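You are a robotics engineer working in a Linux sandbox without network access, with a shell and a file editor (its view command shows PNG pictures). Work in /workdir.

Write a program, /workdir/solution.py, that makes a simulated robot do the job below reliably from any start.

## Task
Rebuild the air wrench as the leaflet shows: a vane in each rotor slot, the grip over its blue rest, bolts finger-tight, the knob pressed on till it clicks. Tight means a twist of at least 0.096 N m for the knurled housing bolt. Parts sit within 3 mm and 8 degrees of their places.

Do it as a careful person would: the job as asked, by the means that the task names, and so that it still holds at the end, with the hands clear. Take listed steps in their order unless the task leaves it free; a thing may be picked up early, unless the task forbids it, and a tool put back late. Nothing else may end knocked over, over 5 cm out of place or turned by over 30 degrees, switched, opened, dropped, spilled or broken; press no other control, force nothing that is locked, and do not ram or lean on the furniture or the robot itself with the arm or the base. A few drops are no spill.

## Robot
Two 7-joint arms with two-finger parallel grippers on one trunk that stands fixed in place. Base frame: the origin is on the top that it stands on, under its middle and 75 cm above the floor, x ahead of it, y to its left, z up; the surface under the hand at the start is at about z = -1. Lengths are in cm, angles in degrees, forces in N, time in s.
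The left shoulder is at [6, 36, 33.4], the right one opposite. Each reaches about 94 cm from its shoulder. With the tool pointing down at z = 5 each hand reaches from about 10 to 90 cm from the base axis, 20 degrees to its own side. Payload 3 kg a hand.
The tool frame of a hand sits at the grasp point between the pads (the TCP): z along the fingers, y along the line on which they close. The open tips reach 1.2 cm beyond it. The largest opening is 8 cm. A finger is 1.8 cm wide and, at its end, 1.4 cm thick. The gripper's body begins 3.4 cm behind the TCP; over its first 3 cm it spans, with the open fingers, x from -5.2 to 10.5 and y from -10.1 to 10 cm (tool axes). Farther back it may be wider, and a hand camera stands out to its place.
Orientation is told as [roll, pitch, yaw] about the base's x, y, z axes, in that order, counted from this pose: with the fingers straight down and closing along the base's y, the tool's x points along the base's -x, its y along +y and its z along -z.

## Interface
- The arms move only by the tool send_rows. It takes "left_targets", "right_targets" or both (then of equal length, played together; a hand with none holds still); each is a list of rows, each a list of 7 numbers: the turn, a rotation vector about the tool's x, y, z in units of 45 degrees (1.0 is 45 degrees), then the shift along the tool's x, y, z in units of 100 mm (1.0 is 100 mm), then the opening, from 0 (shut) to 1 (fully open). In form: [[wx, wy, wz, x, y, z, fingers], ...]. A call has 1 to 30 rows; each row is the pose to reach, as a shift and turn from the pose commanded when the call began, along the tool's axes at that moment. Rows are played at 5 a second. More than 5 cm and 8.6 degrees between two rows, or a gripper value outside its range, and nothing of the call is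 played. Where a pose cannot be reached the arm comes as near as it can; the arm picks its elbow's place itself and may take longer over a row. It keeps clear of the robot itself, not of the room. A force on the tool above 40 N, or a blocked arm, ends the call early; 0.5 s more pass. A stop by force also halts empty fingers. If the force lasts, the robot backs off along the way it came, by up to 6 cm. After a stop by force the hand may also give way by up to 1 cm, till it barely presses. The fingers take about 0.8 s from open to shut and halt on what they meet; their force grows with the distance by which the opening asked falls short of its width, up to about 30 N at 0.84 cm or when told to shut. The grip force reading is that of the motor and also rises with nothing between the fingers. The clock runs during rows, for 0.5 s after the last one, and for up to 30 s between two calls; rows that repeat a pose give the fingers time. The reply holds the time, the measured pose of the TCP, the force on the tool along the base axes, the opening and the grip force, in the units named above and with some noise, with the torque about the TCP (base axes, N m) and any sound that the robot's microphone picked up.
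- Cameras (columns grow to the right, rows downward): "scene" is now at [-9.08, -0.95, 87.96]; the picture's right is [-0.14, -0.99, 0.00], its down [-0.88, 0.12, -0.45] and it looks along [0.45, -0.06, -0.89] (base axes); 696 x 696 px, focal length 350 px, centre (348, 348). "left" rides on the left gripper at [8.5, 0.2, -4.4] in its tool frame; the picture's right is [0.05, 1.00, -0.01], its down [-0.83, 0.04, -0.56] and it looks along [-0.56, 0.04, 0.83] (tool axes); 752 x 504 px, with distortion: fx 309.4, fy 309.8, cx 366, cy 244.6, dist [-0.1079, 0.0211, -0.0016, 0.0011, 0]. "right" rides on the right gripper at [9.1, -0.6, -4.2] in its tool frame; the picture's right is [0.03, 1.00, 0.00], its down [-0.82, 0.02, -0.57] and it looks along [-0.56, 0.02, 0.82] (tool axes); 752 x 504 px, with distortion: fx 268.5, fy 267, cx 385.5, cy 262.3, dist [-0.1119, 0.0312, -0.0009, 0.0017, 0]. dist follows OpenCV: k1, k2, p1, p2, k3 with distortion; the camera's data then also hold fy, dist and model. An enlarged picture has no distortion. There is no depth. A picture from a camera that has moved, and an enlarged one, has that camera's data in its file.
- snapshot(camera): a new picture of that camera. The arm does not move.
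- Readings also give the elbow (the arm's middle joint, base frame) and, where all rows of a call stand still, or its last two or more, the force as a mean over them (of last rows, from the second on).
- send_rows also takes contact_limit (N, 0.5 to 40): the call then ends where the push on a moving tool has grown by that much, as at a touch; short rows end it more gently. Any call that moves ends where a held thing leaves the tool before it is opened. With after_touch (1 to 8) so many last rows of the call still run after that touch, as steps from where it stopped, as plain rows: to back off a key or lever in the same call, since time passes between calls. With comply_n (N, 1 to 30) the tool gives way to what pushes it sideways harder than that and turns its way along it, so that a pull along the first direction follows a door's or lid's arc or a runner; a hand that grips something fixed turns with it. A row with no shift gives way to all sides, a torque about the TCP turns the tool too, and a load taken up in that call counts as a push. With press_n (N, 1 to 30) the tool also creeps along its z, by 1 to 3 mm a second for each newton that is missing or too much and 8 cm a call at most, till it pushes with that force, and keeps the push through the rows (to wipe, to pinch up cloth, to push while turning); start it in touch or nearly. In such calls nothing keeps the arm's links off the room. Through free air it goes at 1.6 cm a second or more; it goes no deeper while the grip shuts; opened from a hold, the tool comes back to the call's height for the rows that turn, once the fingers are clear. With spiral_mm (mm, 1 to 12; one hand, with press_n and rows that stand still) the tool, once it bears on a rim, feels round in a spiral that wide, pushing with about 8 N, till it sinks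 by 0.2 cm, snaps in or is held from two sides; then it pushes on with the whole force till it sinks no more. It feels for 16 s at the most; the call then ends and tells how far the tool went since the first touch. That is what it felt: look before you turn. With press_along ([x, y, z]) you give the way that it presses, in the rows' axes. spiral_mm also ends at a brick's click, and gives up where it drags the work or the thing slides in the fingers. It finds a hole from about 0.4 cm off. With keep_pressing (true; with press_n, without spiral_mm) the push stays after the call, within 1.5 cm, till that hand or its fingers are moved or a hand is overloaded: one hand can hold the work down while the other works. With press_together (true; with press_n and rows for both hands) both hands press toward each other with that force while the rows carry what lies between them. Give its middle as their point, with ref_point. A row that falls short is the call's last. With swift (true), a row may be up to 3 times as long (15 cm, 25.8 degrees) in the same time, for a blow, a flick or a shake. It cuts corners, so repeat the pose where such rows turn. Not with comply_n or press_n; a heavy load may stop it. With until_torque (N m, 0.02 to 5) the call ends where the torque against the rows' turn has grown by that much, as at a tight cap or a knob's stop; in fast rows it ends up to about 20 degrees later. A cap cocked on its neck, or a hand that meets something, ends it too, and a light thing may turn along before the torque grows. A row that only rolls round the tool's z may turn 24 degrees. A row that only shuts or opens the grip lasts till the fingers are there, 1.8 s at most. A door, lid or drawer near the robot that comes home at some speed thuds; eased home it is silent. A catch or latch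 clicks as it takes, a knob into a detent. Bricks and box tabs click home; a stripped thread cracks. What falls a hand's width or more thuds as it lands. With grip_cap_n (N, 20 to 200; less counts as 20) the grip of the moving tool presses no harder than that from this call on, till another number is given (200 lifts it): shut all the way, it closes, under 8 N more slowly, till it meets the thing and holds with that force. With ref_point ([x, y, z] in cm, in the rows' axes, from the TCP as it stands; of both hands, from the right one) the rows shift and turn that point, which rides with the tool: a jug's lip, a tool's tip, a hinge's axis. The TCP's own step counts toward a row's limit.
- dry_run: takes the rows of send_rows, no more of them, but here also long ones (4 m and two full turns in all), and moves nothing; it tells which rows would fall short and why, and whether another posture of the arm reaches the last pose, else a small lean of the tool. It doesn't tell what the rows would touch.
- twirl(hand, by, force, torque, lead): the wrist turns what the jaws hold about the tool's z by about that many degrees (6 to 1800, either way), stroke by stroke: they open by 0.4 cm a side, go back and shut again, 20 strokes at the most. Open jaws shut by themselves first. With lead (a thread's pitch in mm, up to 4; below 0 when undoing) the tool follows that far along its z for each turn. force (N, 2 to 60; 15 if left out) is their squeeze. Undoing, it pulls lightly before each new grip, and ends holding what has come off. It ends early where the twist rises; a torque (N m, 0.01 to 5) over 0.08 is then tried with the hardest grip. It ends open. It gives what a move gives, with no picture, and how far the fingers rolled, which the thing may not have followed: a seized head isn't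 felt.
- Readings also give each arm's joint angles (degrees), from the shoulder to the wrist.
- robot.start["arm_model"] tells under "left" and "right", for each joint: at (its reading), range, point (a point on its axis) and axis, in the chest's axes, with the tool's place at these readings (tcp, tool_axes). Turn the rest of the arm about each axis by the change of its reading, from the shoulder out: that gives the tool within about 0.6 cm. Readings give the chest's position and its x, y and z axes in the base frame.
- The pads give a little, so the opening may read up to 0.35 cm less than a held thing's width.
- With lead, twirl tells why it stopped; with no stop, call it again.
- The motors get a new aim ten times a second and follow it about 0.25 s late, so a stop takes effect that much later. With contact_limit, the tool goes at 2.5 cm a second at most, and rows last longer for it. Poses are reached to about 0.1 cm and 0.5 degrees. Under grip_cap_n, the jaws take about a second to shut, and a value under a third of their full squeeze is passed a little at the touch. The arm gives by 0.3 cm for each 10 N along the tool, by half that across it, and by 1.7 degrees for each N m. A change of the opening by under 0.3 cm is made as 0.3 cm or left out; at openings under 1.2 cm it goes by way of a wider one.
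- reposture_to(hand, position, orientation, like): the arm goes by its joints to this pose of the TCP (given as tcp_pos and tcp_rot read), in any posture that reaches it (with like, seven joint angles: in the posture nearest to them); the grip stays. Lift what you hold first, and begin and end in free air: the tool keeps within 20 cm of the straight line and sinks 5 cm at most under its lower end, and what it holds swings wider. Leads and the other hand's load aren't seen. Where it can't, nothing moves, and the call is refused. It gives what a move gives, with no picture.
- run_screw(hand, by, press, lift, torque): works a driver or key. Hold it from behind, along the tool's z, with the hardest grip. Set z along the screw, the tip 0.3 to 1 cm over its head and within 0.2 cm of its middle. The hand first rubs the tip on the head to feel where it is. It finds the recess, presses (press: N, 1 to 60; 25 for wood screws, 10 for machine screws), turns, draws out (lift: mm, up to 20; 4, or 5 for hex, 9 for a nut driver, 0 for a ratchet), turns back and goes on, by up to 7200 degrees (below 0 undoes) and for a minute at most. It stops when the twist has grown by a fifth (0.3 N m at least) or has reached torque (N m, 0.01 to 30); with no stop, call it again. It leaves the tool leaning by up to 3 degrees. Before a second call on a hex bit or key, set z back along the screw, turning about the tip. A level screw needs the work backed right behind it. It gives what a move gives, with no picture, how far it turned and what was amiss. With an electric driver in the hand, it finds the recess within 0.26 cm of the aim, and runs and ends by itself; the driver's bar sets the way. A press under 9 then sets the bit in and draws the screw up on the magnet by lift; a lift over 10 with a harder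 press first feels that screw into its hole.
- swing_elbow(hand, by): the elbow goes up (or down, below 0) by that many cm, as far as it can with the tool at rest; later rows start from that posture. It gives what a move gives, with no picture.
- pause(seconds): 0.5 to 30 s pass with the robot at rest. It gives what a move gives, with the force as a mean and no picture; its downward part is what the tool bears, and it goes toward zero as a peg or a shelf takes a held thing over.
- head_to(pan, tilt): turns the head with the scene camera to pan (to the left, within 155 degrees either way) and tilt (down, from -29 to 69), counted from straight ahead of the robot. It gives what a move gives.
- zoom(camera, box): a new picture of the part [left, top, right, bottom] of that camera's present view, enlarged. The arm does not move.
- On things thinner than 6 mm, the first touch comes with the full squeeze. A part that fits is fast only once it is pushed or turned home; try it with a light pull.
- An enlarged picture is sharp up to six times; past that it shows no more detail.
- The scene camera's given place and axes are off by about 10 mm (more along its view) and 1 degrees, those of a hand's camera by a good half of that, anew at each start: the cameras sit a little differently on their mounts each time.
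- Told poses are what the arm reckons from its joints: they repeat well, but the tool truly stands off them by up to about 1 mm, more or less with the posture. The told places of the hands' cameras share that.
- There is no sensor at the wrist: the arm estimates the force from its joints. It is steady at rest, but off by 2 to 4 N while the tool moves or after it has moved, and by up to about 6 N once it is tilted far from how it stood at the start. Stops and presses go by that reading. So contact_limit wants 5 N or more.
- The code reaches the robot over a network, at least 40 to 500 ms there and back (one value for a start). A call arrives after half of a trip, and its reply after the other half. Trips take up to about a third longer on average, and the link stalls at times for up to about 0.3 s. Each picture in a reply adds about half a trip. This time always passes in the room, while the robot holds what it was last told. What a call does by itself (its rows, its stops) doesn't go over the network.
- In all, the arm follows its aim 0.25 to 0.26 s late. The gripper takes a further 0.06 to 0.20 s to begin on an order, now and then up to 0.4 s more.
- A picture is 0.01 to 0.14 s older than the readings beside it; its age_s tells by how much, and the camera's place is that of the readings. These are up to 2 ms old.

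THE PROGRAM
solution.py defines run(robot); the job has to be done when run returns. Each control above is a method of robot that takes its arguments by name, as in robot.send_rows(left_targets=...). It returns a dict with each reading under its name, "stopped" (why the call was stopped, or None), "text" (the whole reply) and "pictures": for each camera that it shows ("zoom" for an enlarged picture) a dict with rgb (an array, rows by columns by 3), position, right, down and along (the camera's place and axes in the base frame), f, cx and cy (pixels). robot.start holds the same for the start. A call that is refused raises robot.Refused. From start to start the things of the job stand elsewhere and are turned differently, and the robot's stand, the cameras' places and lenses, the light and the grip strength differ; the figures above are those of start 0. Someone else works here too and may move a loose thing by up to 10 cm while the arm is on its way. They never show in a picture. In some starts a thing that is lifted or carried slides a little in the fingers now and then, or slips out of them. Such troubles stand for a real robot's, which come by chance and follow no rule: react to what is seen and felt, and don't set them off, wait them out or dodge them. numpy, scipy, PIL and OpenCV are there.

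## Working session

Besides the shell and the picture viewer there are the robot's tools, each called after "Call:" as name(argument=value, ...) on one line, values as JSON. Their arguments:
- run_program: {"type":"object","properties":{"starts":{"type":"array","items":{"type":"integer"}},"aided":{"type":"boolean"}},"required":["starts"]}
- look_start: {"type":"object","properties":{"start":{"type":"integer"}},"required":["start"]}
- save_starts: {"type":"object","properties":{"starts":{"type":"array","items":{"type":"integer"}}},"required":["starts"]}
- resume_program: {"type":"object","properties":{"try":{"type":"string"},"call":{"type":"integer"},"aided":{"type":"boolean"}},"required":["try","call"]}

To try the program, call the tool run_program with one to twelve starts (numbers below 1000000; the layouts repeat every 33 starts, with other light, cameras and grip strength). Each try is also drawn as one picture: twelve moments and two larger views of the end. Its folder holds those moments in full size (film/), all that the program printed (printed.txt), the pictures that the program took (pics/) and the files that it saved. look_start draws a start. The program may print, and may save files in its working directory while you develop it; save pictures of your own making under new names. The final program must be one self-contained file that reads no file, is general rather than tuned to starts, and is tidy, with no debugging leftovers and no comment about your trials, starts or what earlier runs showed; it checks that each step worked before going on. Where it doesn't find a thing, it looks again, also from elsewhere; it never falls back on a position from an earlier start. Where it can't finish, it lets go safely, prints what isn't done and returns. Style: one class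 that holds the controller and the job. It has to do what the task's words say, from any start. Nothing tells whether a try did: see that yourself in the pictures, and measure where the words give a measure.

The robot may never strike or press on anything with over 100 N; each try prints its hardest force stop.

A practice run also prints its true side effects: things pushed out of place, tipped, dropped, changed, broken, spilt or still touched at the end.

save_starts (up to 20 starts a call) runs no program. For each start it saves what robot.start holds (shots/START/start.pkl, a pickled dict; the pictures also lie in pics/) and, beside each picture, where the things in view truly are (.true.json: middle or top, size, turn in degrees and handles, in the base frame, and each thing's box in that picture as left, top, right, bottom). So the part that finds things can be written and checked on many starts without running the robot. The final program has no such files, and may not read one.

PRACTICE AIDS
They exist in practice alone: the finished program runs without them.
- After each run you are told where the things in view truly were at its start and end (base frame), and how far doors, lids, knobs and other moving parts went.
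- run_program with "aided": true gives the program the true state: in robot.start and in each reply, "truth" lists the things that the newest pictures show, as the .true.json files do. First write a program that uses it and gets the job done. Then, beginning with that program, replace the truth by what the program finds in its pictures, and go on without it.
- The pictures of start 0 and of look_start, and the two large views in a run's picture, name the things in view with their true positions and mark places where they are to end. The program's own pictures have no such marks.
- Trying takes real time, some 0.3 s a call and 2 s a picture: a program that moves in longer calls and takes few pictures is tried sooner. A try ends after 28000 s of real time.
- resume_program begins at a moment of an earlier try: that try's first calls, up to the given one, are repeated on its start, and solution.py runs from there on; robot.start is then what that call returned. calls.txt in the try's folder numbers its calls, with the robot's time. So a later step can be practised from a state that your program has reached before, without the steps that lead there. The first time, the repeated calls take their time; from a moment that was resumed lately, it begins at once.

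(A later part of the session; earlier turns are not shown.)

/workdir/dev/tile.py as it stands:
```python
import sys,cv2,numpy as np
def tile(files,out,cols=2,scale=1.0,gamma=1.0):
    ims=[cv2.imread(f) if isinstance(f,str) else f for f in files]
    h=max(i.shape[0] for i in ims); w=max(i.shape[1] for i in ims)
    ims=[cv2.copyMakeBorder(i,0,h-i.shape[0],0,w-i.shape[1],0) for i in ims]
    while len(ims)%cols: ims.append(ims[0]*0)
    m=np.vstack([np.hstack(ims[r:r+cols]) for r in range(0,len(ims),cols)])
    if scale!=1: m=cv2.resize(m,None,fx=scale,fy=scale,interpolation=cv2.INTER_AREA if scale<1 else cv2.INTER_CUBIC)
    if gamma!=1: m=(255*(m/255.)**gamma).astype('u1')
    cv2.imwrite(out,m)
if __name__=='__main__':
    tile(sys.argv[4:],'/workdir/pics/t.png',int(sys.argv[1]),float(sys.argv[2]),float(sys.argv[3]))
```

```bash
cd /workdir; sed -n 1,290p src/e_job.py
```

```text
    # ------------------------------------------------------------ planning

    def way_in(self, kind):
        """The poses through which the next part has to come down: from where it meets its first guide to its seat."""
        there = {part.kind.name: part.pose for part in self.placed}
        count = sum(part.kind is kind for part in self.placed)
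        nose = self.nose.pose

        def over(T, point, height, yaw=0):
            return pose(*apply(T, point)[:2], nose[2, 3] + height, yaw_of(T) + yaw)

        def keyed(axis, height, to_pin):
            """Turned so that its hole meets the pin, and drawn by that share from the axis toward it."""
            x, y, _ = apply(there['pin'], (0, 0, height + 1.1)) - axis
            return pose(*axis[:2], nose[2, 3] + height, np.degrees(np.arctan2(y, x))) @ pose(to_pin * (np.hypot(x, y) - PIN_AT[0]))

        if kind is FRONT:
            return [keyed(nose[:3, 3], height, to_pin) for height, to_pin in ((5.5, 1), (0.5, 0), (-0.3, 0))]
        if kind is CYLINDER:
            axis = apply(there['rotor'], (0, 0, 6.45)) + 0.05 * nose[:3, 0]
            return [keyed(axis, 5.5, 1), keyed(axis, 4.85, 0), keyed(nose[:3, 3], 0.5, 0)]
        if kind is REAR:
            axis = apply(there['rotor'], (0, 0, 7.5))
            return [keyed(axis, 6.45, 0), keyed(axis, 5.6, 0.5), keyed(axis, 4.9, 0.3)]
        if kind is VANE:
            slot = there['rotor'] @ pose(yaw=60 * count)
            out = (0.862 + 2.27 + apply(inv(slot) @ there['cylinder'], (-0.22, 0, 4.4))[0]) / 2
            return [over(slot, (out, 0, 6.45), 4.9), over(slot, (out, 0, 4.3), 0.5)]
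        if kind is HOUSING:
            return [pose(*there['rear plate'][:2, 3], nose[2, 3] + z, yaw_of(nose)) for z in (5.8, 4.5)] + [raised(nose, 0.8), nose]
        if kind is BOLT:
            return [over(T, (*BOLTS_AT[count], 0), z) for T, z in ((there['cover'], 7.2), (nose, 1), (nose, -0.3))]
        T, point, heights, yaw = {
            'pin': (nose, (*PIN_AT, 0), (-0.3, -1.1), 0),
            'bearing': (there.get('rear plate', nose), (0, 0, 0), (6.5, 5.7) if count else (-0.3, -1.1), 0),
            'rotor': (nose, (0, 0, 0), (3.4, -1.6), 30),
            'cover': (there.get('housing'), (0, 0, 6.6), (6.7, 6.6), 0),
            'knob': (there.get('cover'), (0, 0, 2.6), (9.2, 8.2), 0)}[kind.name]
        return [over(T, point, height, yaw) for height in heights]

    def awkwardness(self, poses, relief, gap, drop):
        """What each pose of a hand costs, for each arm, and by how much it has to stay higher."""
        costs = np.array([np.maximum(strain(hand, poses), np.minimum(strain(hand, raised(poses, 14)), 12)) + self.trespass(hand, poses)
                          for hand in self.hands])
        costs[:, ~upright(poses)] = np.inf
        lifts = np.zeros(len(poses))
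        for k in np.array_split(np.flatnonzero(np.isfinite(costs).any(0)), 8):
            tight, near, wide = np.maximum(hand_shortfalls(relief, poses[k], gap), 0)
            lifts[k] = tight
            costs[:, k] += (np.where(tight > drop, np.inf, 3 * tight / (drop + 0.1))
                            + 2.5 * np.minimum(3 * (near - tight), 1) + 0.8 * np.minimum(3 * (wide - tight), 1))
        return costs, lifts

    def options(self, part, goal, relief, finely=False):
        """Ways to take a part from where it is to its seat or to a place on the bench, the easiest first."""
        kind, options, picks = part.kind, [], 0
        if norm(goal[:2, 3] - self.nose.pose[:2, 3]) < 5:
            drop, period = kind.drop, kind.period or 10
        else:
            drop, period = 0.1, 360 if kind is HOUSING or lean_of(goal) > 45 else 20
        spins = np.array([pose(yaw=a) for a in range(0, 360, period)])
        outward = goal[:2, 3] - self.nose.pose[:2, 3]
        for g, G in holds(part, finely):
            pick_costs = self.awkwardness(part.pose @ G, relief, g.opening, 0)[0] + g.cost
            if kind in (FRONT, REAR, CYLINDER):
                pick_costs += 0.6 * (1 + G[:, 0, 0])
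            usable = np.isfinite(pick_costs).any(0)
            if not usable.any():
                continue
            G, pick_costs, picks = G[usable], pick_costs[:, usable], picks + usable.sum()
            puts, index = np.unique((goal @ spins @ G[:, None]).reshape(-1, 16).round(4) + 0, axis=0, return_inverse=True)
            puts, index = puts.reshape(-1, 4, 4), index.reshape(len(G), -1)
            put_costs, lifts = self.awkwardness(puts, relief, g.opening, drop)
            if 1 < norm(outward) < 4:
                put_costs += 0.4 * (1 + puts[:, :2, 0] @ unit(outward))
            costs = pick_costs[:, :, None] + put_costs[:, index]
            options += [Record(cost=costs[h, i, s], hand=self.hands[h], grip=g, hold=G[i], spin=spins[s],
                               pick=part.pose @ G[i], put=puts[index[i, s]], lift=lifts[index[i, s]])
                        for h, i, s in np.argwhere(np.isfinite(costs))]
        if picks < 10 and len(options) < 10 * len(spins) and not finely:
            return self.options(part, goal, relief, finely=True)
        return sorted(options, key=lambda option: option.cost)

    def plan(self, part, path):
        """The easiest of those ways that the arm can truly follow."""
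        relief = self.relief([part])
        options = self.options(part, path[-1], relief)
        options.sort(key=lambda o: o.cost + 2 * sum(o.hand is way.hand and alike(o.pick, way.pick) for way in self.tried_ways))
        entry = path[0][2, 3] - path[-1][2, 3]
        for _ in range(40):
            if not options:
                break
            way = options[0]
            hand, other = way.hand, self.other(way.hand)
            if other.post != 'parked':
                if self.trespass(hand, way.pick) > 0.2 or norm(way.pick[:2, 3] - other.shoulder[:2]) < 30:
                    self.park(other)
                else:
                    self.watch(other)
            there = [*self.routes(hand, hand.aim, standoff(way.pick), relief)[0], way.pick]
            put = raised(way.put, way.lift)
            way.onward = [*self.routes(hand, way.pick, raised(put, entry + 2), relief, Record(part=part, pose=inv(way.hold)))[0], put]
            end = 'pick' if not self.in_reach(hand, there) else 'put' if not self.in_reach(hand, there + way.onward) else None
            if end is None:
                return way
            options = [o for o in options if o.hand is not hand or not alike(getattr(o, end), getattr(way, end))]
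        return None

    # ------------------------------------------------------------ handling

    def hand_parts(self, hand):
        H, gap = self.measured(hand), self.reading[hand.name + '_finger_gap']
        return [make_part(PALM, H), *(make_part(FINGER, H @ pose(yaw=a) @ pose(y=gap / 2)) for a in (0, 180))]

    def look_closely(self, way, part):
        """Measures a part on the bench from two sides, and ends over it. Tells whether it is there."""
        hand, kind, over = way.hand, part.kind, standoff(way.pick)
        around, spot = surroundings(part), apply(part.pose, way.grip.at)
        aside = [self.viewpoint(hand, spot, yaw_of(over) + a, 54, distance) for distance in (15, 22) for a in (45, -45, 0)]
        aside.sort(key=lambda H: strain(hand, H) + H[2, 3] / 2 + 9 * alike(H, over))
        views = [self.photo(hand, around)] if self.go_to_first(hand, aside) else []
        if not self.travel(hand, over, gap=way.grip.opening + 0.6):
            raise LookupError(f'the arm did not get to the {kind.name}')
        views.append(self.photo(hand, around))
        poses = [part.pose @ pose(yaw=a) for a in ((-8, 0, 8) if kind.period else (0,))]
        if lean_of(part.pose) > 45 and kind in (ROTOR, KNOB):
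            poses += [T @ pose(z=kind.height, pitch=180) for T in poses]
        found = search(views, [patch(view, around) for view in views], kind, poses, 0.08, 4, part.buried, 0.3)
        found = [p for p in found if p.support > 0.25 and p.supports.min() > 0.15 and norm(middle(p) - middle(part)) < 1.6]
        if found:
            part.pose, part.support = found[0].pose, found[0].support
        return bool(found)

    def still_there(self, hand, part):
        seen = Record(**vars(part))
        fit([self.photo(hand, surroundings(part))], [seen], [loose(seen, (0.2, 0.2, 0), 0, pose(*middle(part)))], 0.3,
            self.hand_parts(hand))
        return seen.support > 0.2 and norm(middle(seen) - middle(part)) < 0.3

    def lose(self, part, what):
        self.spare = [p for p in self.spare if p is not part]
        self.lost.append(part)
        raise LookupError(f'the {part.kind.name} {what}')

    def pick_up(self, part, path):
        """Takes a part in a way that can end on the path. Returns the way, or None if there is none."""
        for _ in range(3):
            way = self.plan(part, path)
            if way is None:
                return None
            hand, g = way.hand, way.grip
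            self.tried_ways.append(way)
            if not self.look_closely(way, part):
                self.lose(part, 'is not where it was')
            grasp = part.pose @ way.hold
            change = inv(way.pick) @ grasp
            relief = self.relief([part])
            shortfall = max(hand_shortfalls(relief, grasp, g.opening)[0], 0)
            if norm(change[:3, 3]) < 0.8 and norm(turn_of(change)) < 8 and shortfall < 0.25:
                break
            self.tried_ways.pop()
        else:
            raise LookupError(f'the {part.kind.name} cannot be made out')
        roomy = hand_shortfalls(relief, grasp, g.opening + 0.6)[1] < shortfall + 0.05
        self.move(hand, raised(grasp, 2.5), gap=g.opening + 0.6 * roomy, pace=2)
        if not self.in_reach(hand, [grasp, *way.onward]):
            raise LookupError(f'the arm cannot carry the {part.kind.name} from this posture')
        if not self.still_there(hand, part):
            self.lose(part, 'has been moved')
        if not self.move(hand, grasp, pace=0.5, contact_limit=TOUCH) and hand.aim[2, 3] > grasp[2, 3] + 0.15:
            raise LookupError(f'the fingers did not get round the {part.kind.name}')
        if part.kind.height < 1 or part.kind is ROTOR:
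            self.steady(hand, grasp, grasp[:3, 3])
        self.move(hand, hand.aim, gap=0)
        hand.load = Record(part=part, pose=squared(inv(self.measured(hand)) @ part.pose, g), grip=g,
                           home=part.pose, taken=self.measured(hand))
        self.check_grip(hand)
        self.move(hand, raised(hand.aim, 1), raised(hand.aim, 4), pace=1)
        self.check_grip(hand)
        return way

    def holding(self, hand):
        gap, width = self.reading[hand.name + '_finger_gap'], hand.load.grip.width
        return max(0.1, width - 0.5) < gap < width + 0.3

    def check_grip(self, hand):
        if not self.holding(hand):
            part = hand.load.part
            self.let_go(hand)
            self.lose(part, 'is not in the fingers')

    def landmarks(self):
        """What can still be seen of the wrench."""
        names = [part.kind.name for part in self.placed]
        first = names.index('housing') if 'housing' in names else 0
        hidden = [VANE, PIN] if 'rear plate' in names else []
        return [self.nose] + [part for k, part in enumerate(self.placed)
                              if k >= first and part.kind not in hidden and (k or 'front plate' not in names)]

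    def look_at_work(self, hand, part):
        """Pictures of a part at the wrench from both hands, each trued on the wrench itself."""
        marks = self.landmarks()
        hiders = [*marks, part, *self.hand_parts(hand)]
        points = np.vstack([apply(p.pose, p.kind.shape.edges[::5, :3]) for p in (*marks, part)])
        views = [self.photo(h, points) for h in (hand, self.other(hand))]
        H = views[0].told.pose @ inv(hand.bracket)
        fit(views, marks, [*(loose(view.told, 0.08, 0.05) for view in views),
                           *(loose(p, (0.02, 0.02, 0), (0.3, 0.3, 1) if p.kind in (*THIN, ROTOR) else (0, 0, 0.3)) for p in marks[1:])], 0.25, hiders)
        return views, hiders, H

    def measure_load(self, hand, afresh=False):
        """Finds how the part lies in the hand, and tells whether it has stayed as it was."""
        self.check_grip(hand)
        load, part = hand.load, hand.load.part
        part.pose, part.buried = self.measured(hand) @ load.pose, -np.inf
        views, hiders, H = self.look_at_work(hand, part)
        part.pose, pinch = H @ load.pose, H @ pose(*apply(load.pose, load.grip.at))
        starts = [pinch @ pose(x, 0, z, pitch=turn) @ inv(pinch) @ part.pose for x, z, turn in SLIDES]
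        roll, yaw = ((1, 0) if part.kind is VANE else (2, 2)) if afresh else (0.1, 0.1)
        free = loose(part, (0.3, 0.1 if afresh else 0.01, 0.3), (roll, 4, yaw), pinch)
        fit(views, [part], [loose(part, 0.012, 0.1, pinch)], 0.1, hiders)
        unmoved, support = part.pose, part.support
        best_fit(views, part, starts, free, hiders)
        corners = part.kind.shape.edges[:, :3] * (part.kind.period > 0, part.kind.period > 0, 1)
        slid = part.support > support + 0.12 and norm(apply(unmoved, corners) - apply(part.pose, corners), axis=1).max() > 0.25
        if not slid and not afresh:
            part.pose, part.support = unmoved, support
        load.pose = inv(H) @ part.pose
        return not slid

    def show(self, hand, H):
        """Brings a part over the wrench and measures it. A thin one is turned so that the cameras see it from two sides."""
        pivot = pose(*(H @ hand.load.pose)[:3, 3])
        poses = [pivot @ pose(yaw=a) @ inv(pivot) @ H for a in ((0, 25, -25, 50, -50) if hand.load.part.kind in THIN else (0,))]
        poses.sort(key=lambda T: strain(hand, T) + 8 * (T[:2, 0] @ polar(1, 110 * hand.side)) ** 4 + norm(T - H) / 2)
        if not any(self.travel(hand, T) for T in poses):
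            raise LookupError(f'the arm did not get to the wrench with the {hand.load.part.kind.name}')
        self.watch(self.other(hand))
        self.measure_load(hand, afresh=True)

    def insert(self, way):
        """Lines the part up over its guide, lowers it by touch and lets it go."""
        hand, kind = way.hand, way.hand.load.part.kind
        lift, force = way.lift + 0.3 * (kind is VANE), 25 if kind is PIN else 10 if kind in (HOUSING, KNOB) else 6
        wiggles = () if kind in (PIN, VANE) else WIGGLES

        def hand_at(stage, height=0.0):
            return raised(self.way_in(kind)[stage], height) @ way.spin @ inv(hand.load.pose)

        def level(goal):
            return raised(hand.aim, goal[2, 3] - hand.aim[2, 3])

        def line_up(offset):
            for allowed in (0.04, 0.06, 0.09):
                tip = apply(self.way_in(kind)[0], (*PIN_AT, 0) if kind in (FRONT, CYLINDER) else (0, 0, 0))
                self.steady(hand, offset @ hand_at(0, 0.4), tip)
                if not self.measure_load(hand):
                    return False
                if miss(self.measured(hand), offset @ hand_at(0, 0.4), tip) < allowed:
                    break
            return True

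        def lower():
            end = hand_at(-1, lift)
            entered = max(hand_at(0, -0.4), end, key=lambda H: H[2, 3])
            short = self.push(hand, level(entered), 10 if kind is PIN else 6 if kind is BEARING else 4, 0.15, wiggles * (kind is BEARING))
            if short > 0.25 or entered is end or not self.measure_load(hand):
                return
            end = hand_at(-1, lift)
            for goal in [hand_at(stage) for stage in range(1, len(self.way_in(kind)) - 1)] + [end]:
                if end[2, 3] <= goal[2, 3] and self.push(hand, goal, force, 0.3, wiggles) > 0.2:
                    return

        for offset in [np.eye(4)] * 2 + [pose(*polar(0.07, a)) for a in (0, 180, 90, 270)]:
            self.show(hand, hand_at(0, 3.2))
            if norm(turn_of(inv(hand.aim) @ hand_at(0))) > 5:
                self.move(hand, hand_at(0, 3.2))
            if line_up(offset):
                lower()
            self.check_grip(hand)
            if self.measured(hand)[2, 3] < hand_at(-1, max(kind.drop, lift + 0.3))[2, 3]:
                return self.let_go(hand)
            self.move(hand, level(hand_at(0, 1)), pace=0.5)
        raise LookupError(f'the {kind.name} does not go in')

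    def let_go(self, hand):
        part, opening = hand.load.part, hand.load.grip.opening
        part.pose = self.measured(hand) @ hand.load.pose
        if norm((middle(part) - self.nose.pose[:3, 3])[:2]) < 4:
```

```bash
cd /workdir; sed -n 291,560p src/e_job.py
```

```text
            self.at_seat = part
        self.move(hand, hand.aim, gap=opening)
        hand.load = None
        self.move(hand, raised(hand.aim, 2), pace=1)
        self.move(hand, raised(hand.aim, 4), gap=opening + 2)

    def press(self, hand, part, seat, force):
        """Presses a part toward its seat with the tips of the shut fingers, where it stands highest."""
        points = apply(part.pose, ring(part.kind.rim, part.kind.height)[::2 if part.kind.rim else 99])
        top = seat[2, 3] + part.kind.height
        poses = np.array([pose(x, y, z + 1.2, yaw_of(hand.aim) + a) for x, y, z in points for a in range(0, 360, 30)])
        costs = self.awkwardness(raised(poses, top + 1.2 - poses[:, 2, 3]), self.relief([part]), 0, 0.2)[0][int(hand is self.hands[1])]
        costs += norm((poses - hand.aim)[:, :3, 0], axis=1) - 20 * poses[:, 2, 3]
        H = poses[costs.argmin()]
        if np.isfinite(costs.min()) and self.travel(hand, raised(H, 4), gap=0):
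            self.move(hand, raised(H, 0.5), pace=2)
            self.push(hand, raised(H, top + 1.2 - H[2, 3]), force, 0.25, WIGGLES * (part.kind not in (*THIN, KNOB)), beyond=0.4)
            self.move(hand, raised(H, 5), pace=2)
            self.move(hand, hand.aim, gap=5)

    def measure_seated(self, hand, part, seat):
        """Looks at a part that was let go, and tells whether it sits in its seat."""
        kind, released = part.kind, part.pose
        part.pose = seat
        views, hiders, _ = self.look_at_work(hand, part)
        if kind is VANE:
            mouth, above = ([coloured(view, apply(seat, lattice(np.arange(-4, 5) / 10, np.arange(-3, 4) / 15, z)), 'red')
                             for view in views] for z in (4.3, 5.1))
            if max(mouth) < 0.2:
                self.lose(part, 'is not in its slot')
            part.pose = released if min(above) > 0.45 else seat
            return part.pose is seat
        starts = [raised(seat, height) for height in np.arange(0, max(released[2, 3] - seat[2, 3], 0) + 0.6, 0.4)]
        best_fit(views, part, starts, loose(part, (0, 0, 0.2), 0.7) if kind in (PIN, BOLT) else loose(part, 0.2, 3), hiders)
        if part.support < 0.2 or colour_share(views[:1], kind, part.pose) < 0.05:
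            self.lose(part, 'is not at its seat')
        x, y, z = middle(part) - middle(make_part(kind, seat))
        seated = np.hypot(x, y) < 0.45 and z < 0.16 and lean_of(part.pose) < (6 if kind in (VANE, KNOB, PIN) else 3)
        if seated and kind not in (*THIN, ROTOR):
            part.pose = pose(*middle(part)[:2], seat[2, 3], yaw_of(part.pose))
        return seated

    def square_up(self):
        """Pinches the cylinder and the rear plate into line, so that the housing can pass over them."""
        cylinder, rear = (next(p for p in self.placed if p.kind is kind) for kind in (CYLINDER, REAR))
        for _ in range(3):
            if norm((apply(cylinder.pose, (0, 0, 4.4)) - rear.pose[:3, 3])[:2]) < 0.06:
                return
            pinches = [(hand, self.nose.pose @ pose(z=5.1, yaw=yaw)) for hand in self.hands for yaw in (0, 180)]
            hand, H = min(pinches, key=lambda pinch: strain(*pinch) + (pinch[0].post is not None))
            self.watch(self.other(hand))
            if self.travel(hand, raised(H, 5), gap=7.2) and self.move(hand, H, pace=0.5, contact_limit=TOUCH):
                self.steady(hand, H, H[:3, 3])
                self.move(hand, hand.aim, gap=0)
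            self.move(hand, hand.aim, gap=7.2)
            self.move(hand, raised(hand.aim, 7), pace=1)
            views, hiders, _ = self.look_at_work(hand, rear)
            fit(views, [cylinder], [loose(cylinder, (0.3, 0.3, 0), 0)], 0.4, hiders)

    def roomy_spots(self, part):
        """Places on the bench with room for a hand all round, the best first."""
        taken = self.relief([part], [make_part(HOUSING, self.nose.pose)])[0] > self.bench + 0.2
        room = cv2.distanceTransform((~taken).astype(np.uint8), cv2.DIST_L2, 5) * MAP_CELL
        spots = lattice(np.arange(24, 59, 2.0), np.arange(-46, 47, 2.0), self.bench)
        reach = np.array([norm((spots - hand.shoulder)[:, :2], axis=1) for hand in self.hands])
        costs = abs(reach - np.clip(reach, 38, 58)) / 3 + norm(spots - middle(part), axis=1) / 15
        costs += np.maximum(13 - room[map_cells(spots)], 0) + 99 * (room[map_cells(spots)] < (11 if part.kind is HOUSING else 6))
        best = []
        for _ in range(3):
            best.append(spots[costs.min(0).argmin()])
            costs[costs.min(1).argmin()] += 4
            costs += 50 * (norm(spots - best[-1], axis=1) < 12)
        return best

    def ease(self, part, relief):
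        """The cost of the easiest way to bring a part over the wrench."""
        return min([99] + [way.cost for way in self.options(part, raised(self.nose.pose, 9), relief)[:1]])

    def set_aside(self, part):
        """Moves a part to a spot from where it is easy to take. Tells whether there was a way."""
        relief = self.relief([part], [make_part(HOUSING, self.nose.pose)])
        centre = apply(part.pose, part.kind.shape.skin.mean(0)) * (1, 1, 0)
        yaws = range(0, 360, 45 if part.kind is HOUSING or lean_of(part.pose) > 45 else 360)
        for spot in self.roomy_spots(part):
            goals = [pose(*spot[:2], yaw=a) @ pose(*-centre) @ part.pose for a in yaws]
            if len(goals) > 1:
                goals.sort(key=lambda T: self.ease(make_part(part.kind, T), relief))
            for goal in goals[:3]:
                way = self.pick_up(part, [goal])
                if way:
                    self.set_down(way.hand, goal @ way.spin @ inv(way.hand.load.pose))
                    return True
        return False

    def set_down(self, hand, H):
        if not self.travel(hand, raised(H, 3)):
            raise LookupError(f'the {hand.load.part.kind.name} could not be set down')
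        self.check_grip(hand)
        self.push(hand, raised(H, -0.6), 4, 0.3)
        self.let_go(hand)

    def make_room(self):
        """Moves away the parts that would be hard to get at once the wrench has grown."""
        stack, wrench = make_part(CYLINDER, raised(self.nose.pose, 2.2)), make_part(HOUSING, raised(self.nose.pose, 1))
        left = sorted(self.spare, key=lambda p: norm(middle(p) - middle(stack)))
        gone = []
        for number, kind in list(enumerate(ORDER))[len(self.placed):]:
            for part in [p for p in left if p.kind is kind and all(p is not g for g in gone)][:1]:
                gone.append(part)
                if number > len(self.placed) and kind not in THIN and norm(middle(part) - middle(stack)) < 30:
                    relief = self.relief(gone, [wrench if kind in (COVER, KNOB) else stack])
                    if self.ease(part, relief) > 6:
                        self.set_aside(part)

    def fetch(self, kind):
        """Takes up a part of this kind, if need be after moving it or its neighbours."""
        self.look_for([kind], all_over=True)
        path = self.way_in(kind)
        for _ in range(4):
            parts = sorted((p for p in self.spare if p.kind is kind), key=lambda p: norm(middle(p) - path[0][:3, 3]))
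            for part in parts:
                way = self.pick_up(part, path)
                if way:
                    return way
            near = sorted(self.spare, key=lambda p: norm(middle(p) - middle(parts[0])))
            if not any(self.set_aside(p) for p in near if norm(middle(p) - middle(parts[0])) < 20 and p.buried < self.bench):
                break
        raise LookupError(f'there is no way to take the {kind.name}')

    # ------------------------------------------------------------ the job

    def drive_home(self, hand, part):
        """Presses a part at its seat as far as it needs it. Tells whether it sits."""
        kind = part.kind
        press_fit = kind in (PIN, KNOB) or not self.placed
        for force in (26, 32, 36) if press_fit else (0, 14, 24, 32):
            if force:
                self.press(hand, part, self.way_in(kind)[-1], force)
            if self.measure_seated(hand, part, self.way_in(kind)[-1]) and (self.clicked or kind is not KNOB):
                self.spare = [p for p in self.spare if p is not part]
                self.placed.append(part)
                return True
        return False

    def second_look(self, part):
        """Looks again, from another side, at a part that was last known at its seat. Tells whether it sits."""
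        seat = self.way_in(part.kind)[-1]
        hand = min(self.hands, key=lambda hand: norm(hand.shoulder - seat[:3, 3]))
        self.watch(self.other(hand))
        yaws = wrist_state(hand, seat)[2] + self.parking + np.array([0, -40, 40, -80])
        self.go_to_first(hand, [self.viewpoint(hand, apply(seat, (0, 0, part.kind.height)), yaw, 56, 17) for yaw in yaws])
        self.measure_seated(hand, part, seat)
        if part.kind in self.missing():
            self.spare.append(part)
        return lean_of(part.pose) < 12 and self.drive_home(hand, part)

    def install(self, kind):
        part, self.at_seat = self.at_seat, None
        if part and self.second_look(part):
            return
        if kind is HOUSING:
            self.square_up()
        way = self.fetch(kind)
        hand, part, self.clicked = way.hand, way.hand.load.part, False
        self.insert(way)
        if not self.drive_home(hand, part):
            raise LookupError(f'the {kind.name} does not sit right')
        self.at_seat = None

    def tighten(self, bolt):
        """Runs a bolt down, with the fingers above the cover's hub. Then it turns it on with a deep grip until it bears the twist."""
        head, cover_top = apply(bolt.pose, (0, 0, 8.9)), self.nose.pose[2, 3] + 7.2
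        x, y, _ = head - self.nose.pose[:3, 3]
        pinches = [(hand, pose(*head[:2], cover_top + 1.45, np.degrees(np.arctan2(y, x)) + a)) for hand in self.hands for a in (0, 180)]
        hand, deep = min(pinches, key=lambda pinch: 4 * strain(*pinch) + (pinch[0].post is not None))
        self.watch(self.other(hand))

        def go_to(H):
            if not self.travel(hand, raised(H, 3), gap=2.4) or not self.move(hand, H, pace=0.5, contact_limit=TOUCH):
                raise LookupError('the fingers did not get to the bolt')
            self.steady(hand, H, head)

        for _ in range(5):
            go_to(raised(deep, 1.2))
            self.reading = self.robot.twirl(hand=hand.name, by=1100, force=15, lead=BOLT_LEAD)
            hand.aim, hand.gap = self.measured(hand), 2.4
            if self.reading['stopped']:
                break
        go_to(deep)
        stops = 0
        for _ in range(8):
            self.move(hand, deep @ pose(yaw=25))
            self.move(hand, hand.aim, gap=0)
            self.send(hand, [deep @ pose(yaw=a) for a in range(23, -26, -2)], until_torque=BOLT_TWIST)
            stops = stops + 1 if 'torque' in (self.reading['stopped'] or '') else 0
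            self.move(hand, hand.aim, gap=2.4)
            if stops == 2:
                break
        self.move(hand, raised(deep, 3), raised(deep, 6), pace=1.5)
        if not self.measure_seated(hand, bolt, pose(*head[:2], cover_top - 8)) or stops < 2:
            raise LookupError('a bolt is not tight')
        self.tight.append(bolt)

    def put_back(self):
        """Empties the hands and lifts them clear."""
        for hand in self.hands:
            hand.aim = self.measured(hand)
            if hand.load:
                H, taken = hand.load.home @ inv(hand.load.pose), hand.load.taken
                self.set_down(hand, taken if abs(H - taken)[2].max() < 0.2 else H)
            elif hand.post is None:
                self.move(hand, raised(hand.aim, 5), pace=1)

    def start_afresh(self):
        self.put_back()
        for hand in sorted(self.hands, key=lambda hand: hand.post is None):
            self.park(hand, unwind=True)
        if self.holders:
            self.take_stock(self.overview())

    def persist(self, step, *arguments):
        """Tries a step again and again, each time from a fresh posture and in another way."""
        self.tried_ways, troubles = [], []
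        for self.parking in PARKING:
            try:
                if troubles:
                    self.start_afresh()
                return step(*arguments)
            except (LookupError, self.robot.Refused) as trouble:
                troubles.append(trouble)
        raise RuntimeError(troubles[-1])

    def work(self):
        if self.nose is None:
            self.persist(self.get_to_know_the_bench)
        for kind in ORDER[len(self.placed):]:
            if not self.placed or kind is HOUSING:
                self.persist(self.make_room)
            for bolt in self.placed[-3:] if kind is KNOB else []:
                self.persist(self.tighten, bolt)
            self.persist(self.install, kind)
        for hand in self.hands:
            self.park(hand)

    def give_up(self, trouble):
        steps = [f'fit the {kind.name}' for kind in ORDER[len(self.placed):]] + ['tighten a bolt'] * (3 - len(self.tight))
        print(f'Stopped: {trouble}. Not done: {", ".join(steps) or "park the arms"}.')
        self.put_back()
        for hand in self.hands:
            self.park(hand)


def run(robot):
    mechanic = Mechanic(robot)
    try:
        mechanic.work()
    except RuntimeError as trouble:
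        mechanic.give_up(trouble)
```

```bash
cd /workdir; cat dev/hooks.py; cat dev/lib.py; cat dev/build.py; cat dev/ed.py; ls dev runs | head -150
```

```text
# ================= development hooks
import pickle as _pk, time as _time, traceback as _tb, base64 as _b64, zlib as _zl
_LOG = []; _ST = Record(n=0, m=None, t0=_time.time(), truth={}, depth=0)
def log(*a):
    m = _ST.m
    with open('log.txt', 'a') as f: f.write(f"[{_ST.n} {m.reading.get('clock', 0) if m else 0:.0f}s] " + ' '.join(str(x) for x in a) + '\n')
def fm(T, n=2):
    return '(' + ','.join(f'{x:.{n}f}' for x in T[:3, 3]) + f'|y{yaw_of(T):.1f} l{lean_of(T):.1f})'
def fd(T):
    return '(' + ','.join(f'{x:.2f}' for x in T[:3, 3]) + '|' + ','.join(f'{x:.1f}' for x in turn_of(T)) + ')'
class _Robot:
    def __init__(s, r): s.r = r; s.start = r.start; s.Refused = r.Refused
    def __getattr__(s, name):
        def call(**k):
            try: out = getattr(s.r, name)(**k)
            except s.r.Refused as e: log('REFUSED', name, e); raise
            _ST.n += 1
            opts = {a: b for a, b in k.items() if 'targets' not in a}
            h = k.get('hand') or ('left' if 'left_targets' in k else 'right')
            if name == 'dry_run':
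                if 'every row is in' not in out['text']: log('  dry', h, out['text'][:200].replace('\n', ' '))
            elif name != 'zoom':
                extra = {a: b for a, b in out.items() if not a.startswith(('left_', 'right_', 'chest', 'head', 'text', 'pictures', 'clock', 'truth', 'stopped')) and 'joints allow' not in a and 'times' not in a and 'stops so' not in a}
                if out['stopped'] or extra or name not in ('send_rows', 'pause', 'head_to') or set(opts) - {'contact_limit', 'pan', 'tilt', 'seconds'}:
                    log('  ', name, h, opts, out.get(h + '_tcp_pos'), 'F', out.get(h + '_ft_force'), 'gap', out.get(h + '_finger_gap'), str(out['stopped'])[:110], str(extra)[:400] if extra else '')
            for t in out.get('truth') or []: _ST.truth[t['name'], tuple(t['centre'])] = t
            return out
        return call
def _draw(view, parts, hiders=()):
    im = (255 * (view.rgb[..., ::-1] / 255.) ** .75).astype('u1').copy()
    for k, part in enumerate(parts):
        P, _ = seen_edges(part.kind.shape, part.pose, eye_of(view)[:3, 3], [h for h in hiders if h is not part]); P = P[P[:, 2] > part.buried]
        for p in project(view, P):
            if abs(p).max() < 1e4: cv2.circle(im, tuple(int(c) for c in np.round(p * 16)), 14, (0, 255, 0) if k == len(parts) - 1 else (255, 0, 255), -1, cv2.LINE_AA, 4)
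    return im
def _save(name, views, parts, hiders=()):
    cv2.imwrite(f'o{_ST.n:04d}_{name.replace(" ", "")}.jpg', np.hstack([cv2.copyMakeBorder(_draw(v, parts, hiders), 0, max(len(w.rgb) for w in views) - len(v.rgb), 0, 0, 0) for v in views]), [cv2.IMWRITE_JPEG_QUALITY, 88])
def _pp(p): return dict(kind=p.kind.name, pose=p.pose, buried=p.buried, rest={k: v for k, v in vars(p).items() if k not in ('kind', 'pose', 'buried')})
def _vv(v): return dict(png=cv2.imencode('.png', v.rgb)[1], f=v.f, centre=v.centre, told=v.told.pose, mount=v.mount.pose)
def _wrap(owner, name, before=None, after=None):
    g = globals()
    old = getattr(owner, name, None) if owner else g.get(name)
    if old is None: return
    def new(*a, **k):
        b = before(*a, **k) if before else None
        r = old(*a, **k)
        if after: after(r, b, *a, **k)
        return r
    setattr(owner, name, new) if owner else g.__setitem__(name, new)
def _parts_after(r, b, views, masks, wanted, bench, fallen=None):
    log('find_parts', len(wanted), fallen, ' '.join(f'{p.kind.name[:3]}{fm(p.pose, 1)}{p.score:.2f}' for p in r)); _save('find', views, r)
    _pk.dump(([_vv(v) for v in views], [np.packbits(m) for m in masks], [k.name for k in wanted], bench, fallen), open(f'f{_ST.n:04d}.pkl', 'wb'))
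_wrap(None, 'find_parts', after=_parts_after)
_wrap(Mechanic, 'calibrate', after=lambda r, b, s, h: log('calibrated', h.name, fd(h.mount.pose), 'nose', fm(s.nose.pose, 3), round(s.nose.support, 2)))
_wrap(Mechanic, '__init__', after=lambda r, b, s, robot: setattr(_ST, 'm', s))
def _dump(m): _pk.dump(_state(m), open(f's{len(m.placed):02d}_{m.reading["clock"]:.1f}.pkl', 'wb'))
_wrap(Mechanic, 'install', before=lambda s, k: (log('=====', k.name, len(s.placed), 'wall', round(_time.time() - _ST.t0)), _dump(s)))
_wrap(Mechanic, 'plan', after=lambda w, b, s, p, g: log('plan', p.kind.name, fm(p.pose), *((w.hand.name, f'cost {w.cost:.1f} w{w.grip.width} pick', fm(w.pick, 1), 'put', fm(w.put, 1), f'lift {w.lift:.2f}') if w else ['NONE'])))
_wrap(Mechanic, 'photo', after=lambda v, b, s, h, p: setattr(_ST, 'views', [*getattr(_ST, 'views', []), v][-2:]))
_wrap(Mechanic, 'look_closely', before=lambda s, h, p: p.pose, after=lambda r, b, s, h, p: (log('close', r, fm(p.pose), 'chg', fd(inv(b) @ p.pose), f'sup {p.support:.2f}'), _save('close' + p.kind.name, _ST.views, [p]), _pk.dump(([_vv(v) for v in _ST.views], _pp(p), b), open(f'c{_ST.n:04d}.pkl', 'wb'))))
def _work_after(r, b, s, h, p):
    _ST.work = r; _ST.shift = [round(norm((inv(t) @ v.told.pose)[:3, 3]), 2) for v, t in zip(r[0], _ST.tolds[-2:])]
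    _pk.dump(dict(views=[dict(_vv(v), raw=t) for v, t in zip(r[0], _ST.tolds[-2:])], hiders=[_pp(x) for x in r[1]], H=r[2]), open(f'w{_ST.n:04d}.pkl', 'wb'))
_ST.tolds = []
_wrap(Mechanic, 'enlarged', after=lambda v, *a: _ST.tolds.append(v.told.pose))
_wrap(Mechanic, 'look_at_work', after=_work_after)
_wrap(Mechanic, 'measure_load', before=lambda s, h, **k: h.load.pose, after=lambda r, b, s, h, **k: (log('show' if k else 'load', 'ok' if r else 'SLID', fd(inv(b) @ h.load.pose), f'sup {h.load.part.support:.2f}'), _save('load' + h.load.part.kind.name, _ST.work[0], [*s.landmarks(), h.load.part], _ST.work[1])))
_wrap(Mechanic, 'measure_seated', after=lambda r, b, s, h, p, seat: (log('SEATED' if r else 'NOT SEATED', p.kind.name, fd(inv(seat) @ p.pose), 'in nose', fm(inv(s.nose.pose) @ p.pose), f'sup {p.support:.2f}'), _save('seat' + p.kind.name, _ST.work[0], [*s.landmarks(), p], _ST.work[1])))
_wrap(Mechanic, 'let_go', before=lambda s, h, *a: log('let go at', fm(inv(s.nose.pose) @ s.measured(h) @ h.load.pose), 'F', s.reading[h.name + '_ft_force']))
_ST.trace = []
_wrap(Mechanic, 'send', after=lambda r, b, s, h, poses, **k: _ST.trace.append((h.aim, s.measured(h), s.reading[h.name + '_ft_force'])))
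def _push_after(r, b, s, h, goal, force, *a, **k):
    off = h.load.pose if h.load else pose(z=-1.2)
    log(f'  push {force}N left {r:.2f}:', ' '.join('%.2f/%.0f' % ((inv(s.nose.pose) @ m @ off)[2, 3], (m[2, 3] - a[2, 3]) / GIVE) for k, (a, m, f) in enumerate(_ST.trace) if k in (0, len(_ST.trace) - 1) or m[2, 3] - a[2, 3] > 2.5 * GIVE), 'xy', (inv(s.nose.pose) @ s.measured(h) @ off)[:2, 3].round(2), 'F', np.round(max((f for a, m, f in _ST.trace), key=norm, default=0)))
_wrap(Mechanic, 'push', before=lambda *a, **k: _ST.trace.clear(), after=_push_after)
def _noisy(name):
    old = getattr(Mechanic, name)
    def new(*a):
        try: return old(*a)
        except LookupError as e: log('TROUBLE', repr(e), *([] if type(e) is LookupError else [_tb.format_exc()])); raise
    setattr(Mechanic, name, new)
for _n in ('install', 'make_room', 'tighten', 'get_to_know_the_bench', 'start_afresh'): _noisy(_n)
_wrap(Mechanic, 'tighten', before=lambda s, b: (log('===== tighten wall', round(_time.time() - _ST.t0)), _dump(s)))
_wrap(Mechanic, 'make_room', before=lambda s: (log('===== make room'), _dump(s)))
_wrap(Mechanic, 'set_aside', before=lambda s, p: log('ASIDE', p.kind.name))
_wrap(None, 'fit', after=lambda r, b, views, parts, *a: setattr(_ST, 'fitted', parts))
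_wrap(Mechanic, 'still_there', after=lambda r, b, s, h, p: (log('still', r, fd(inv(p.pose) @ _ST.fitted[0].pose), f'sup {_ST.fitted[0].support:.2f}'), _save('still' + p.kind.name, _ST.views[-1:], _ST.fitted)))
_wrap(Mechanic, 'square_up', after=lambda r, b, s: log('squared', *[p.kind.name[:3] + fm(inv(s.nose.pose) @ p.pose) for p in s.placed if p.kind in KEYED]))
_wrap(Mechanic, 'scan', before=lambda s, rooms, kinds, *a: log('scan' if a else 'NOTE scan', np.mean(rooms, (0, 1)).round(), [k.name for k in s.missing() if k in kinds]))
_wrap(Mechanic, 'second_look', before=lambda s, p: log('NOTE second look'))
#MORE
def _state(m):
    if getattr(_ST, 'first', None) is None and m.first_view: _ST.first = dict(_vv(m.first_view), png=cv2.imencode('.jpg', m.first_view.rgb, [cv2.IMWRITE_JPEG_QUALITY, 80])[1])
    return dict(first=getattr(_ST, 'first', None), bench=m.bench, leaflet=m.leaflet, wood=m.wood.astype('f2'), nose=_pp(m.nose), spare=[_pp(p) for p in m.spare], placed=[_pp(p) for p in m.placed], n=_ST.n, holders=[(r, [k.name for k in ks], y) for r, ks, y in m.holders],
                cams=[{k: ({a: (b.shape if a == 'rgb' else b) for a, b in v.items()} if k == 'lens' else v) for k, v in vars(h).items()} for h in (*m.hands, m.head)])
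def _restore(robot, blob):
    d = _pk.loads(_zl.decompress(_b64.b64decode(blob))); m = Mechanic.__new__(Mechanic); m.robot = robot; _ST.m = m
    K = {k.name: k for k in (*ORDER, NOSE)}
    mk = lambda p: Record(kind=K[p['kind']], pose=p['pose'], buried=p['buried'], **p['rest'])
    m.bench, m.leaflet, m.wood, m.nose = d['bench'], d['leaflet'], d['wood'].astype(float), mk(d['nose'])
    m.spare, m.placed = [mk(p) for p in d['spare']], [mk(p) for p in d['placed']]
    m.clicked = False; m.parking = 20; m.at_seat = None; v = d.get('first'); m.first_view = v and make_view(cv2.imdecode(v['png'], 1), v['f'], v['centre'], v['told'], Record(pose=v['mount'])); m.lost, m.tight, m.tried_ways, m.tried_posts = [], [], [], []; m.holders = [(r, [K[k] for k in ks], y) for r, ks, y in d.get('holders', [])]
    cams = [Record(**c) for c in d['cams']]
    for c in cams: c.lens['rgb'] = np.zeros(c.lens['rgb'], 'u1')
    m.hands, m.head = cams[:2], cams[2]; _ST.n = d['n']; m.reading = {}; m.reading = robot.pause(seconds=0.5)
    return m
import glob,pickle,json,time,sys
_src=''.join(open(f).read() for f in sorted(glob.glob('/workdir/src/[a-y]_*.py'))); open('/tmp/all.py','w').write(_src); exec(compile(_src,'/tmp/all.py','exec'))
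from tile import tile
def load(name,mount=None):
    d=pickle.load(open(name+'.pkl','rb')); p=d['pic']; rgb=cv2.imread(name+'.png')[...,::-1].copy()
    return make_view(rgb,p['f'],(p['cx']-.5,p['cy']-.5),camera_pose(p),mount or Record(pose=np.eye(4)))
def truth(i):
    out=[]
    for f in sorted(glob.glob(f'/workdir/shots/{i}/pics/*.true.json')):
        d=json.load(open(f))
        for t in (d if isinstance(d,list) else d.get('things',d)):
            if not any(t['centre']==o['centre'] for o in out): out.append(t)
    return out
def survey(i):
    v=stitch([load(f'/workdir/runs/007_start{i}/t{j}{k}') for j in range(2) for k in range(4)])
    h,w=v.rgb.shape[:2]; v.grey=np.median(v.rgb[h//4:h*3//4,w//4:w*3//4].reshape(-1,3),0); return v
def draw(view,parts,hiders=(),im=None,col=(0,255,0),label=False):
    if im is None: im=(255*(view.rgb[...,::-1]/255.)**.75).astype('u1').copy()
    for part in parts:
        P,_=seen_edges(part.kind.shape,part.pose,eye_of(view)[:3,3],[h for h in hiders if h is not part]); P=P[P[:,2]>part.buried]
        for p in project(view,P):
            if abs(p).max()<1e4: cv2.circle(im,tuple(int(c) for c in np.round(p*16)),12,col,-1,cv2.LINE_AA,4)
        if label: cv2.putText(im,f'{part.kind.name[:3]}{part.score:.2f}',tuple(int(c) for c in project(view,part.pose[:3,3])),0,.5,(0,255,255),1,cv2.LINE_AA)
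    return im
def zooms(run): return sorted(glob.glob(f'/workdir/runs/{run}/pics/*_zoom.png'),key=lambda f:int(f.split('/')[-1].split('_')[0]))
def pic(f,mount=None):
    p=json.load(open(f[:-4]+'.json')); rgb=cv2.imread(f)[...,::-1].copy()
    return make_view(rgb,p['f'],(p['cx']-.5,p['cy']-.5),camera_pose(p),mount or Record(pose=np.eye(4)))
def unv(d): return make_view(cv2.imdecode(d['png'],1),d['f'],d['centre'],d['told'],Record(pose=d['mount']))
KINDS={k.name:k for k in (*ORDER,NOSE,FINGER,PALM)}
def fm(T, n=2): return '(' + ','.join(f'{x:.{n}f}' for x in T[:3, 3]) + f'|y{yaw_of(T):.1f} l{lean_of(T):.1f})'
def fd(T): return '(' + ','.join(f'{x:.2f}' for x in T[:3, 3]) + '|' + ','.join(f'{x:.1f}' for x in turn_of(T)) + ')'
def unp(p): return Record(kind=KINDS[p['kind']],pose=p['pose'],buried=p['buried'],**p['rest'])
def work(f,raw=False):
    d=pickle.load(open(f,'rb')); vs=[unv(v) for v in d['views']]; hs=[unp(p) for p in d['hiders']]
    if raw:
        for v,w in zip(vs,d['views']): v.told.pose=w['raw']
    return vs,hs,d['H']
def found(f):
    vs,ms,wanted,bench,fallen=pickle.load(open(f,'rb')); vs=[unv(v) for v in vs]
    return vs,[np.unpackbits(m)[:v.rgb[...,0].size].reshape(v.rgb.shape[:2])>0 for m,v in zip(ms,vs)],[KINDS[k] for k in wanted],bench,fallen

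def shrink(v,P,n=55):
    k=min(1,n*apply(inv(eye_of(v)),P)[2]/v.f); w=make_view(cv2.resize(v.rgb,None,fx=k,fy=k,interpolation=cv2.INTER_AREA),v.f*k,(v.centre+.5)*k-.5,v.told.pose,v.mount); return w
def mech(f):
    d=pickle.load(open(glob.glob(f)[0],'rb')); m=Mechanic.__new__(Mechanic)
    m.bench, m.leaflet, m.wood, m.nose = d['bench'], d['leaflet'], d['wood'].astype(float), unp(d['nose'])
    m.spare, m.placed = [unp(p) for p in d['spare']], [unp(p) for p in d['placed']]
    cams = [Record(**c) for c in d['cams']]; m.hands, m.head = cams[:2], cams[2]; return m
def opts(m,part,goal,n=4,relief=None):
    t=time.time(); o=m.options(part,goal,relief or m.relief([part])); print(part.kind.name,len(o),'options %.1fs'%(time.time()-t))
    for w in o[:n]: print('  ',w.hand.name, f'cost {w.cost:.1f} w{w.grip.width} pick', fm(w.pick, 1), 'put', fm(w.put, 1), f'lift {w.lift:.2f}')
    return o
def mapim(m,part=None,H=None,gap=4):
    r=m.relief([part])[0]; im=cv2.applyColorMap(np.clip((r-m.bench)*16,0,255).astype('u1'),cv2.COLORMAP_JET)
    if part is not None: im[map_cells(apply(part.pose,part.kind.shape.edges[:,:3]))]=255
    if H is not None: im[map_cells(apply(H,np.vstack([PALM_POINTS[PALM_POINTS[:,2]<11],finger_points(gap)])))]=(255,0,255)
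    return im[::-1,::-1][90:600,180:1020]
"""build.py [test file|-] [state pkl] ; build.py final"""
import sys,glob,zlib,base64
s=''.join(open(f).read() for f in sorted(glob.glob('/workdir/src/*_*.py')))
if sys.argv[1:2]!=['final']:
    s+=open('/workdir/dev/hooks.py').read()
    blob=base64.b64encode(zlib.compress(open(sys.argv[2],'rb').read())) if len(sys.argv)>2 else None
    s+=f'_BLOB={blob!r}\n'+(open(sys.argv[1]).read() if sys.argv[1:] and sys.argv[1]!='-' else 'def _test(m): m.work()\n')
    s+='''
def run(robot):
    robot = _Robot(robot)
    try: _test(_restore(robot, _BLOB) if _BLOB else Mechanic(robot))
    except Exception: log(_tb.format_exc()); print('EXC')
    log('END wall', round(_time.time() - _ST.t0), 'cpu', round(_time.process_time()))
'''
compile(s,'s','exec'); open('/workdir/solution.py','w').write(s); print(len(s.splitlines()),'lines')
def sub(p,*pairs):
    p='/workdir/'+{'a':'src/a_geometry.py','b':'src/b_parts.py','c':'src/c_vision.py','d':'src/d_robot.py','e':'src/e_job.py','h':'dev/hooks.py'}[p]
    s=open(p).read()
    for a,b in zip(pairs[::2],pairs[1::2]):
        if isinstance(a,tuple):
            assert s.count(a[0])==1,(a,s.count(a[0])); i=s.index(a[0]); j=s.index(a[1],i) if a[1] else len(s); s=s[:i]+b+s[j:]
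        else:
            assert s.count(a)==1,(a,s.count(a)); s=s.replace(a,b)
    open(p,'w').write(s)
dev:
TH.pkl
an
base0.py
build.py
e1.py
e2.py
e3.py
ed.py
geo.py
hooks.py
lg
lib.py
m1.py
m2.py
m3.py
m4.py
m5.py
m6.py
nose0.pkl
scene_true.pkl
st.py
t1.py
t10.py
t11.py
t12.py
t13.py
t14.py
t15.py
t2.py
t3.py
t4.py
t5.py
t6.py
t7.py
t8.py
t9.py
tile.py
x1.py
x2.py
x3.py
x4.py
x5.py
x6.py

runs:
002_start0
003_start0
004_start0
005_start0
006_start0
007_start0
007_start1
007_start10
007_start11
007_start2
007_start3
007_start4
007_start5
007_start6
007_start7
007_start8
007_start9
008_start0
009_start0
010_start0
011_start0
011_start5
011_start7
011_start8
012_start0
012_start4
013_start4
014_start0
014_start4
014_start5
014_start7
015_start0
015_start3
015_start4
016_start0
016_start3
016_start4
017_start3
018_start3
019_start3
020_start3
021_start3
022_start3
023_start3
024_start3
025_start3
026_start3
027_start3
028_start3
029_start3
030_start3
031_start0
031_start1
031_start2
031_start4
031_start5
031_start6
031_start7
031_start8
032_start1
032_start10
032_start11
032_start12
032_start13
032_start14
032_start15
032_start2
032_start3
032_start5
032_start7
032_start9
```

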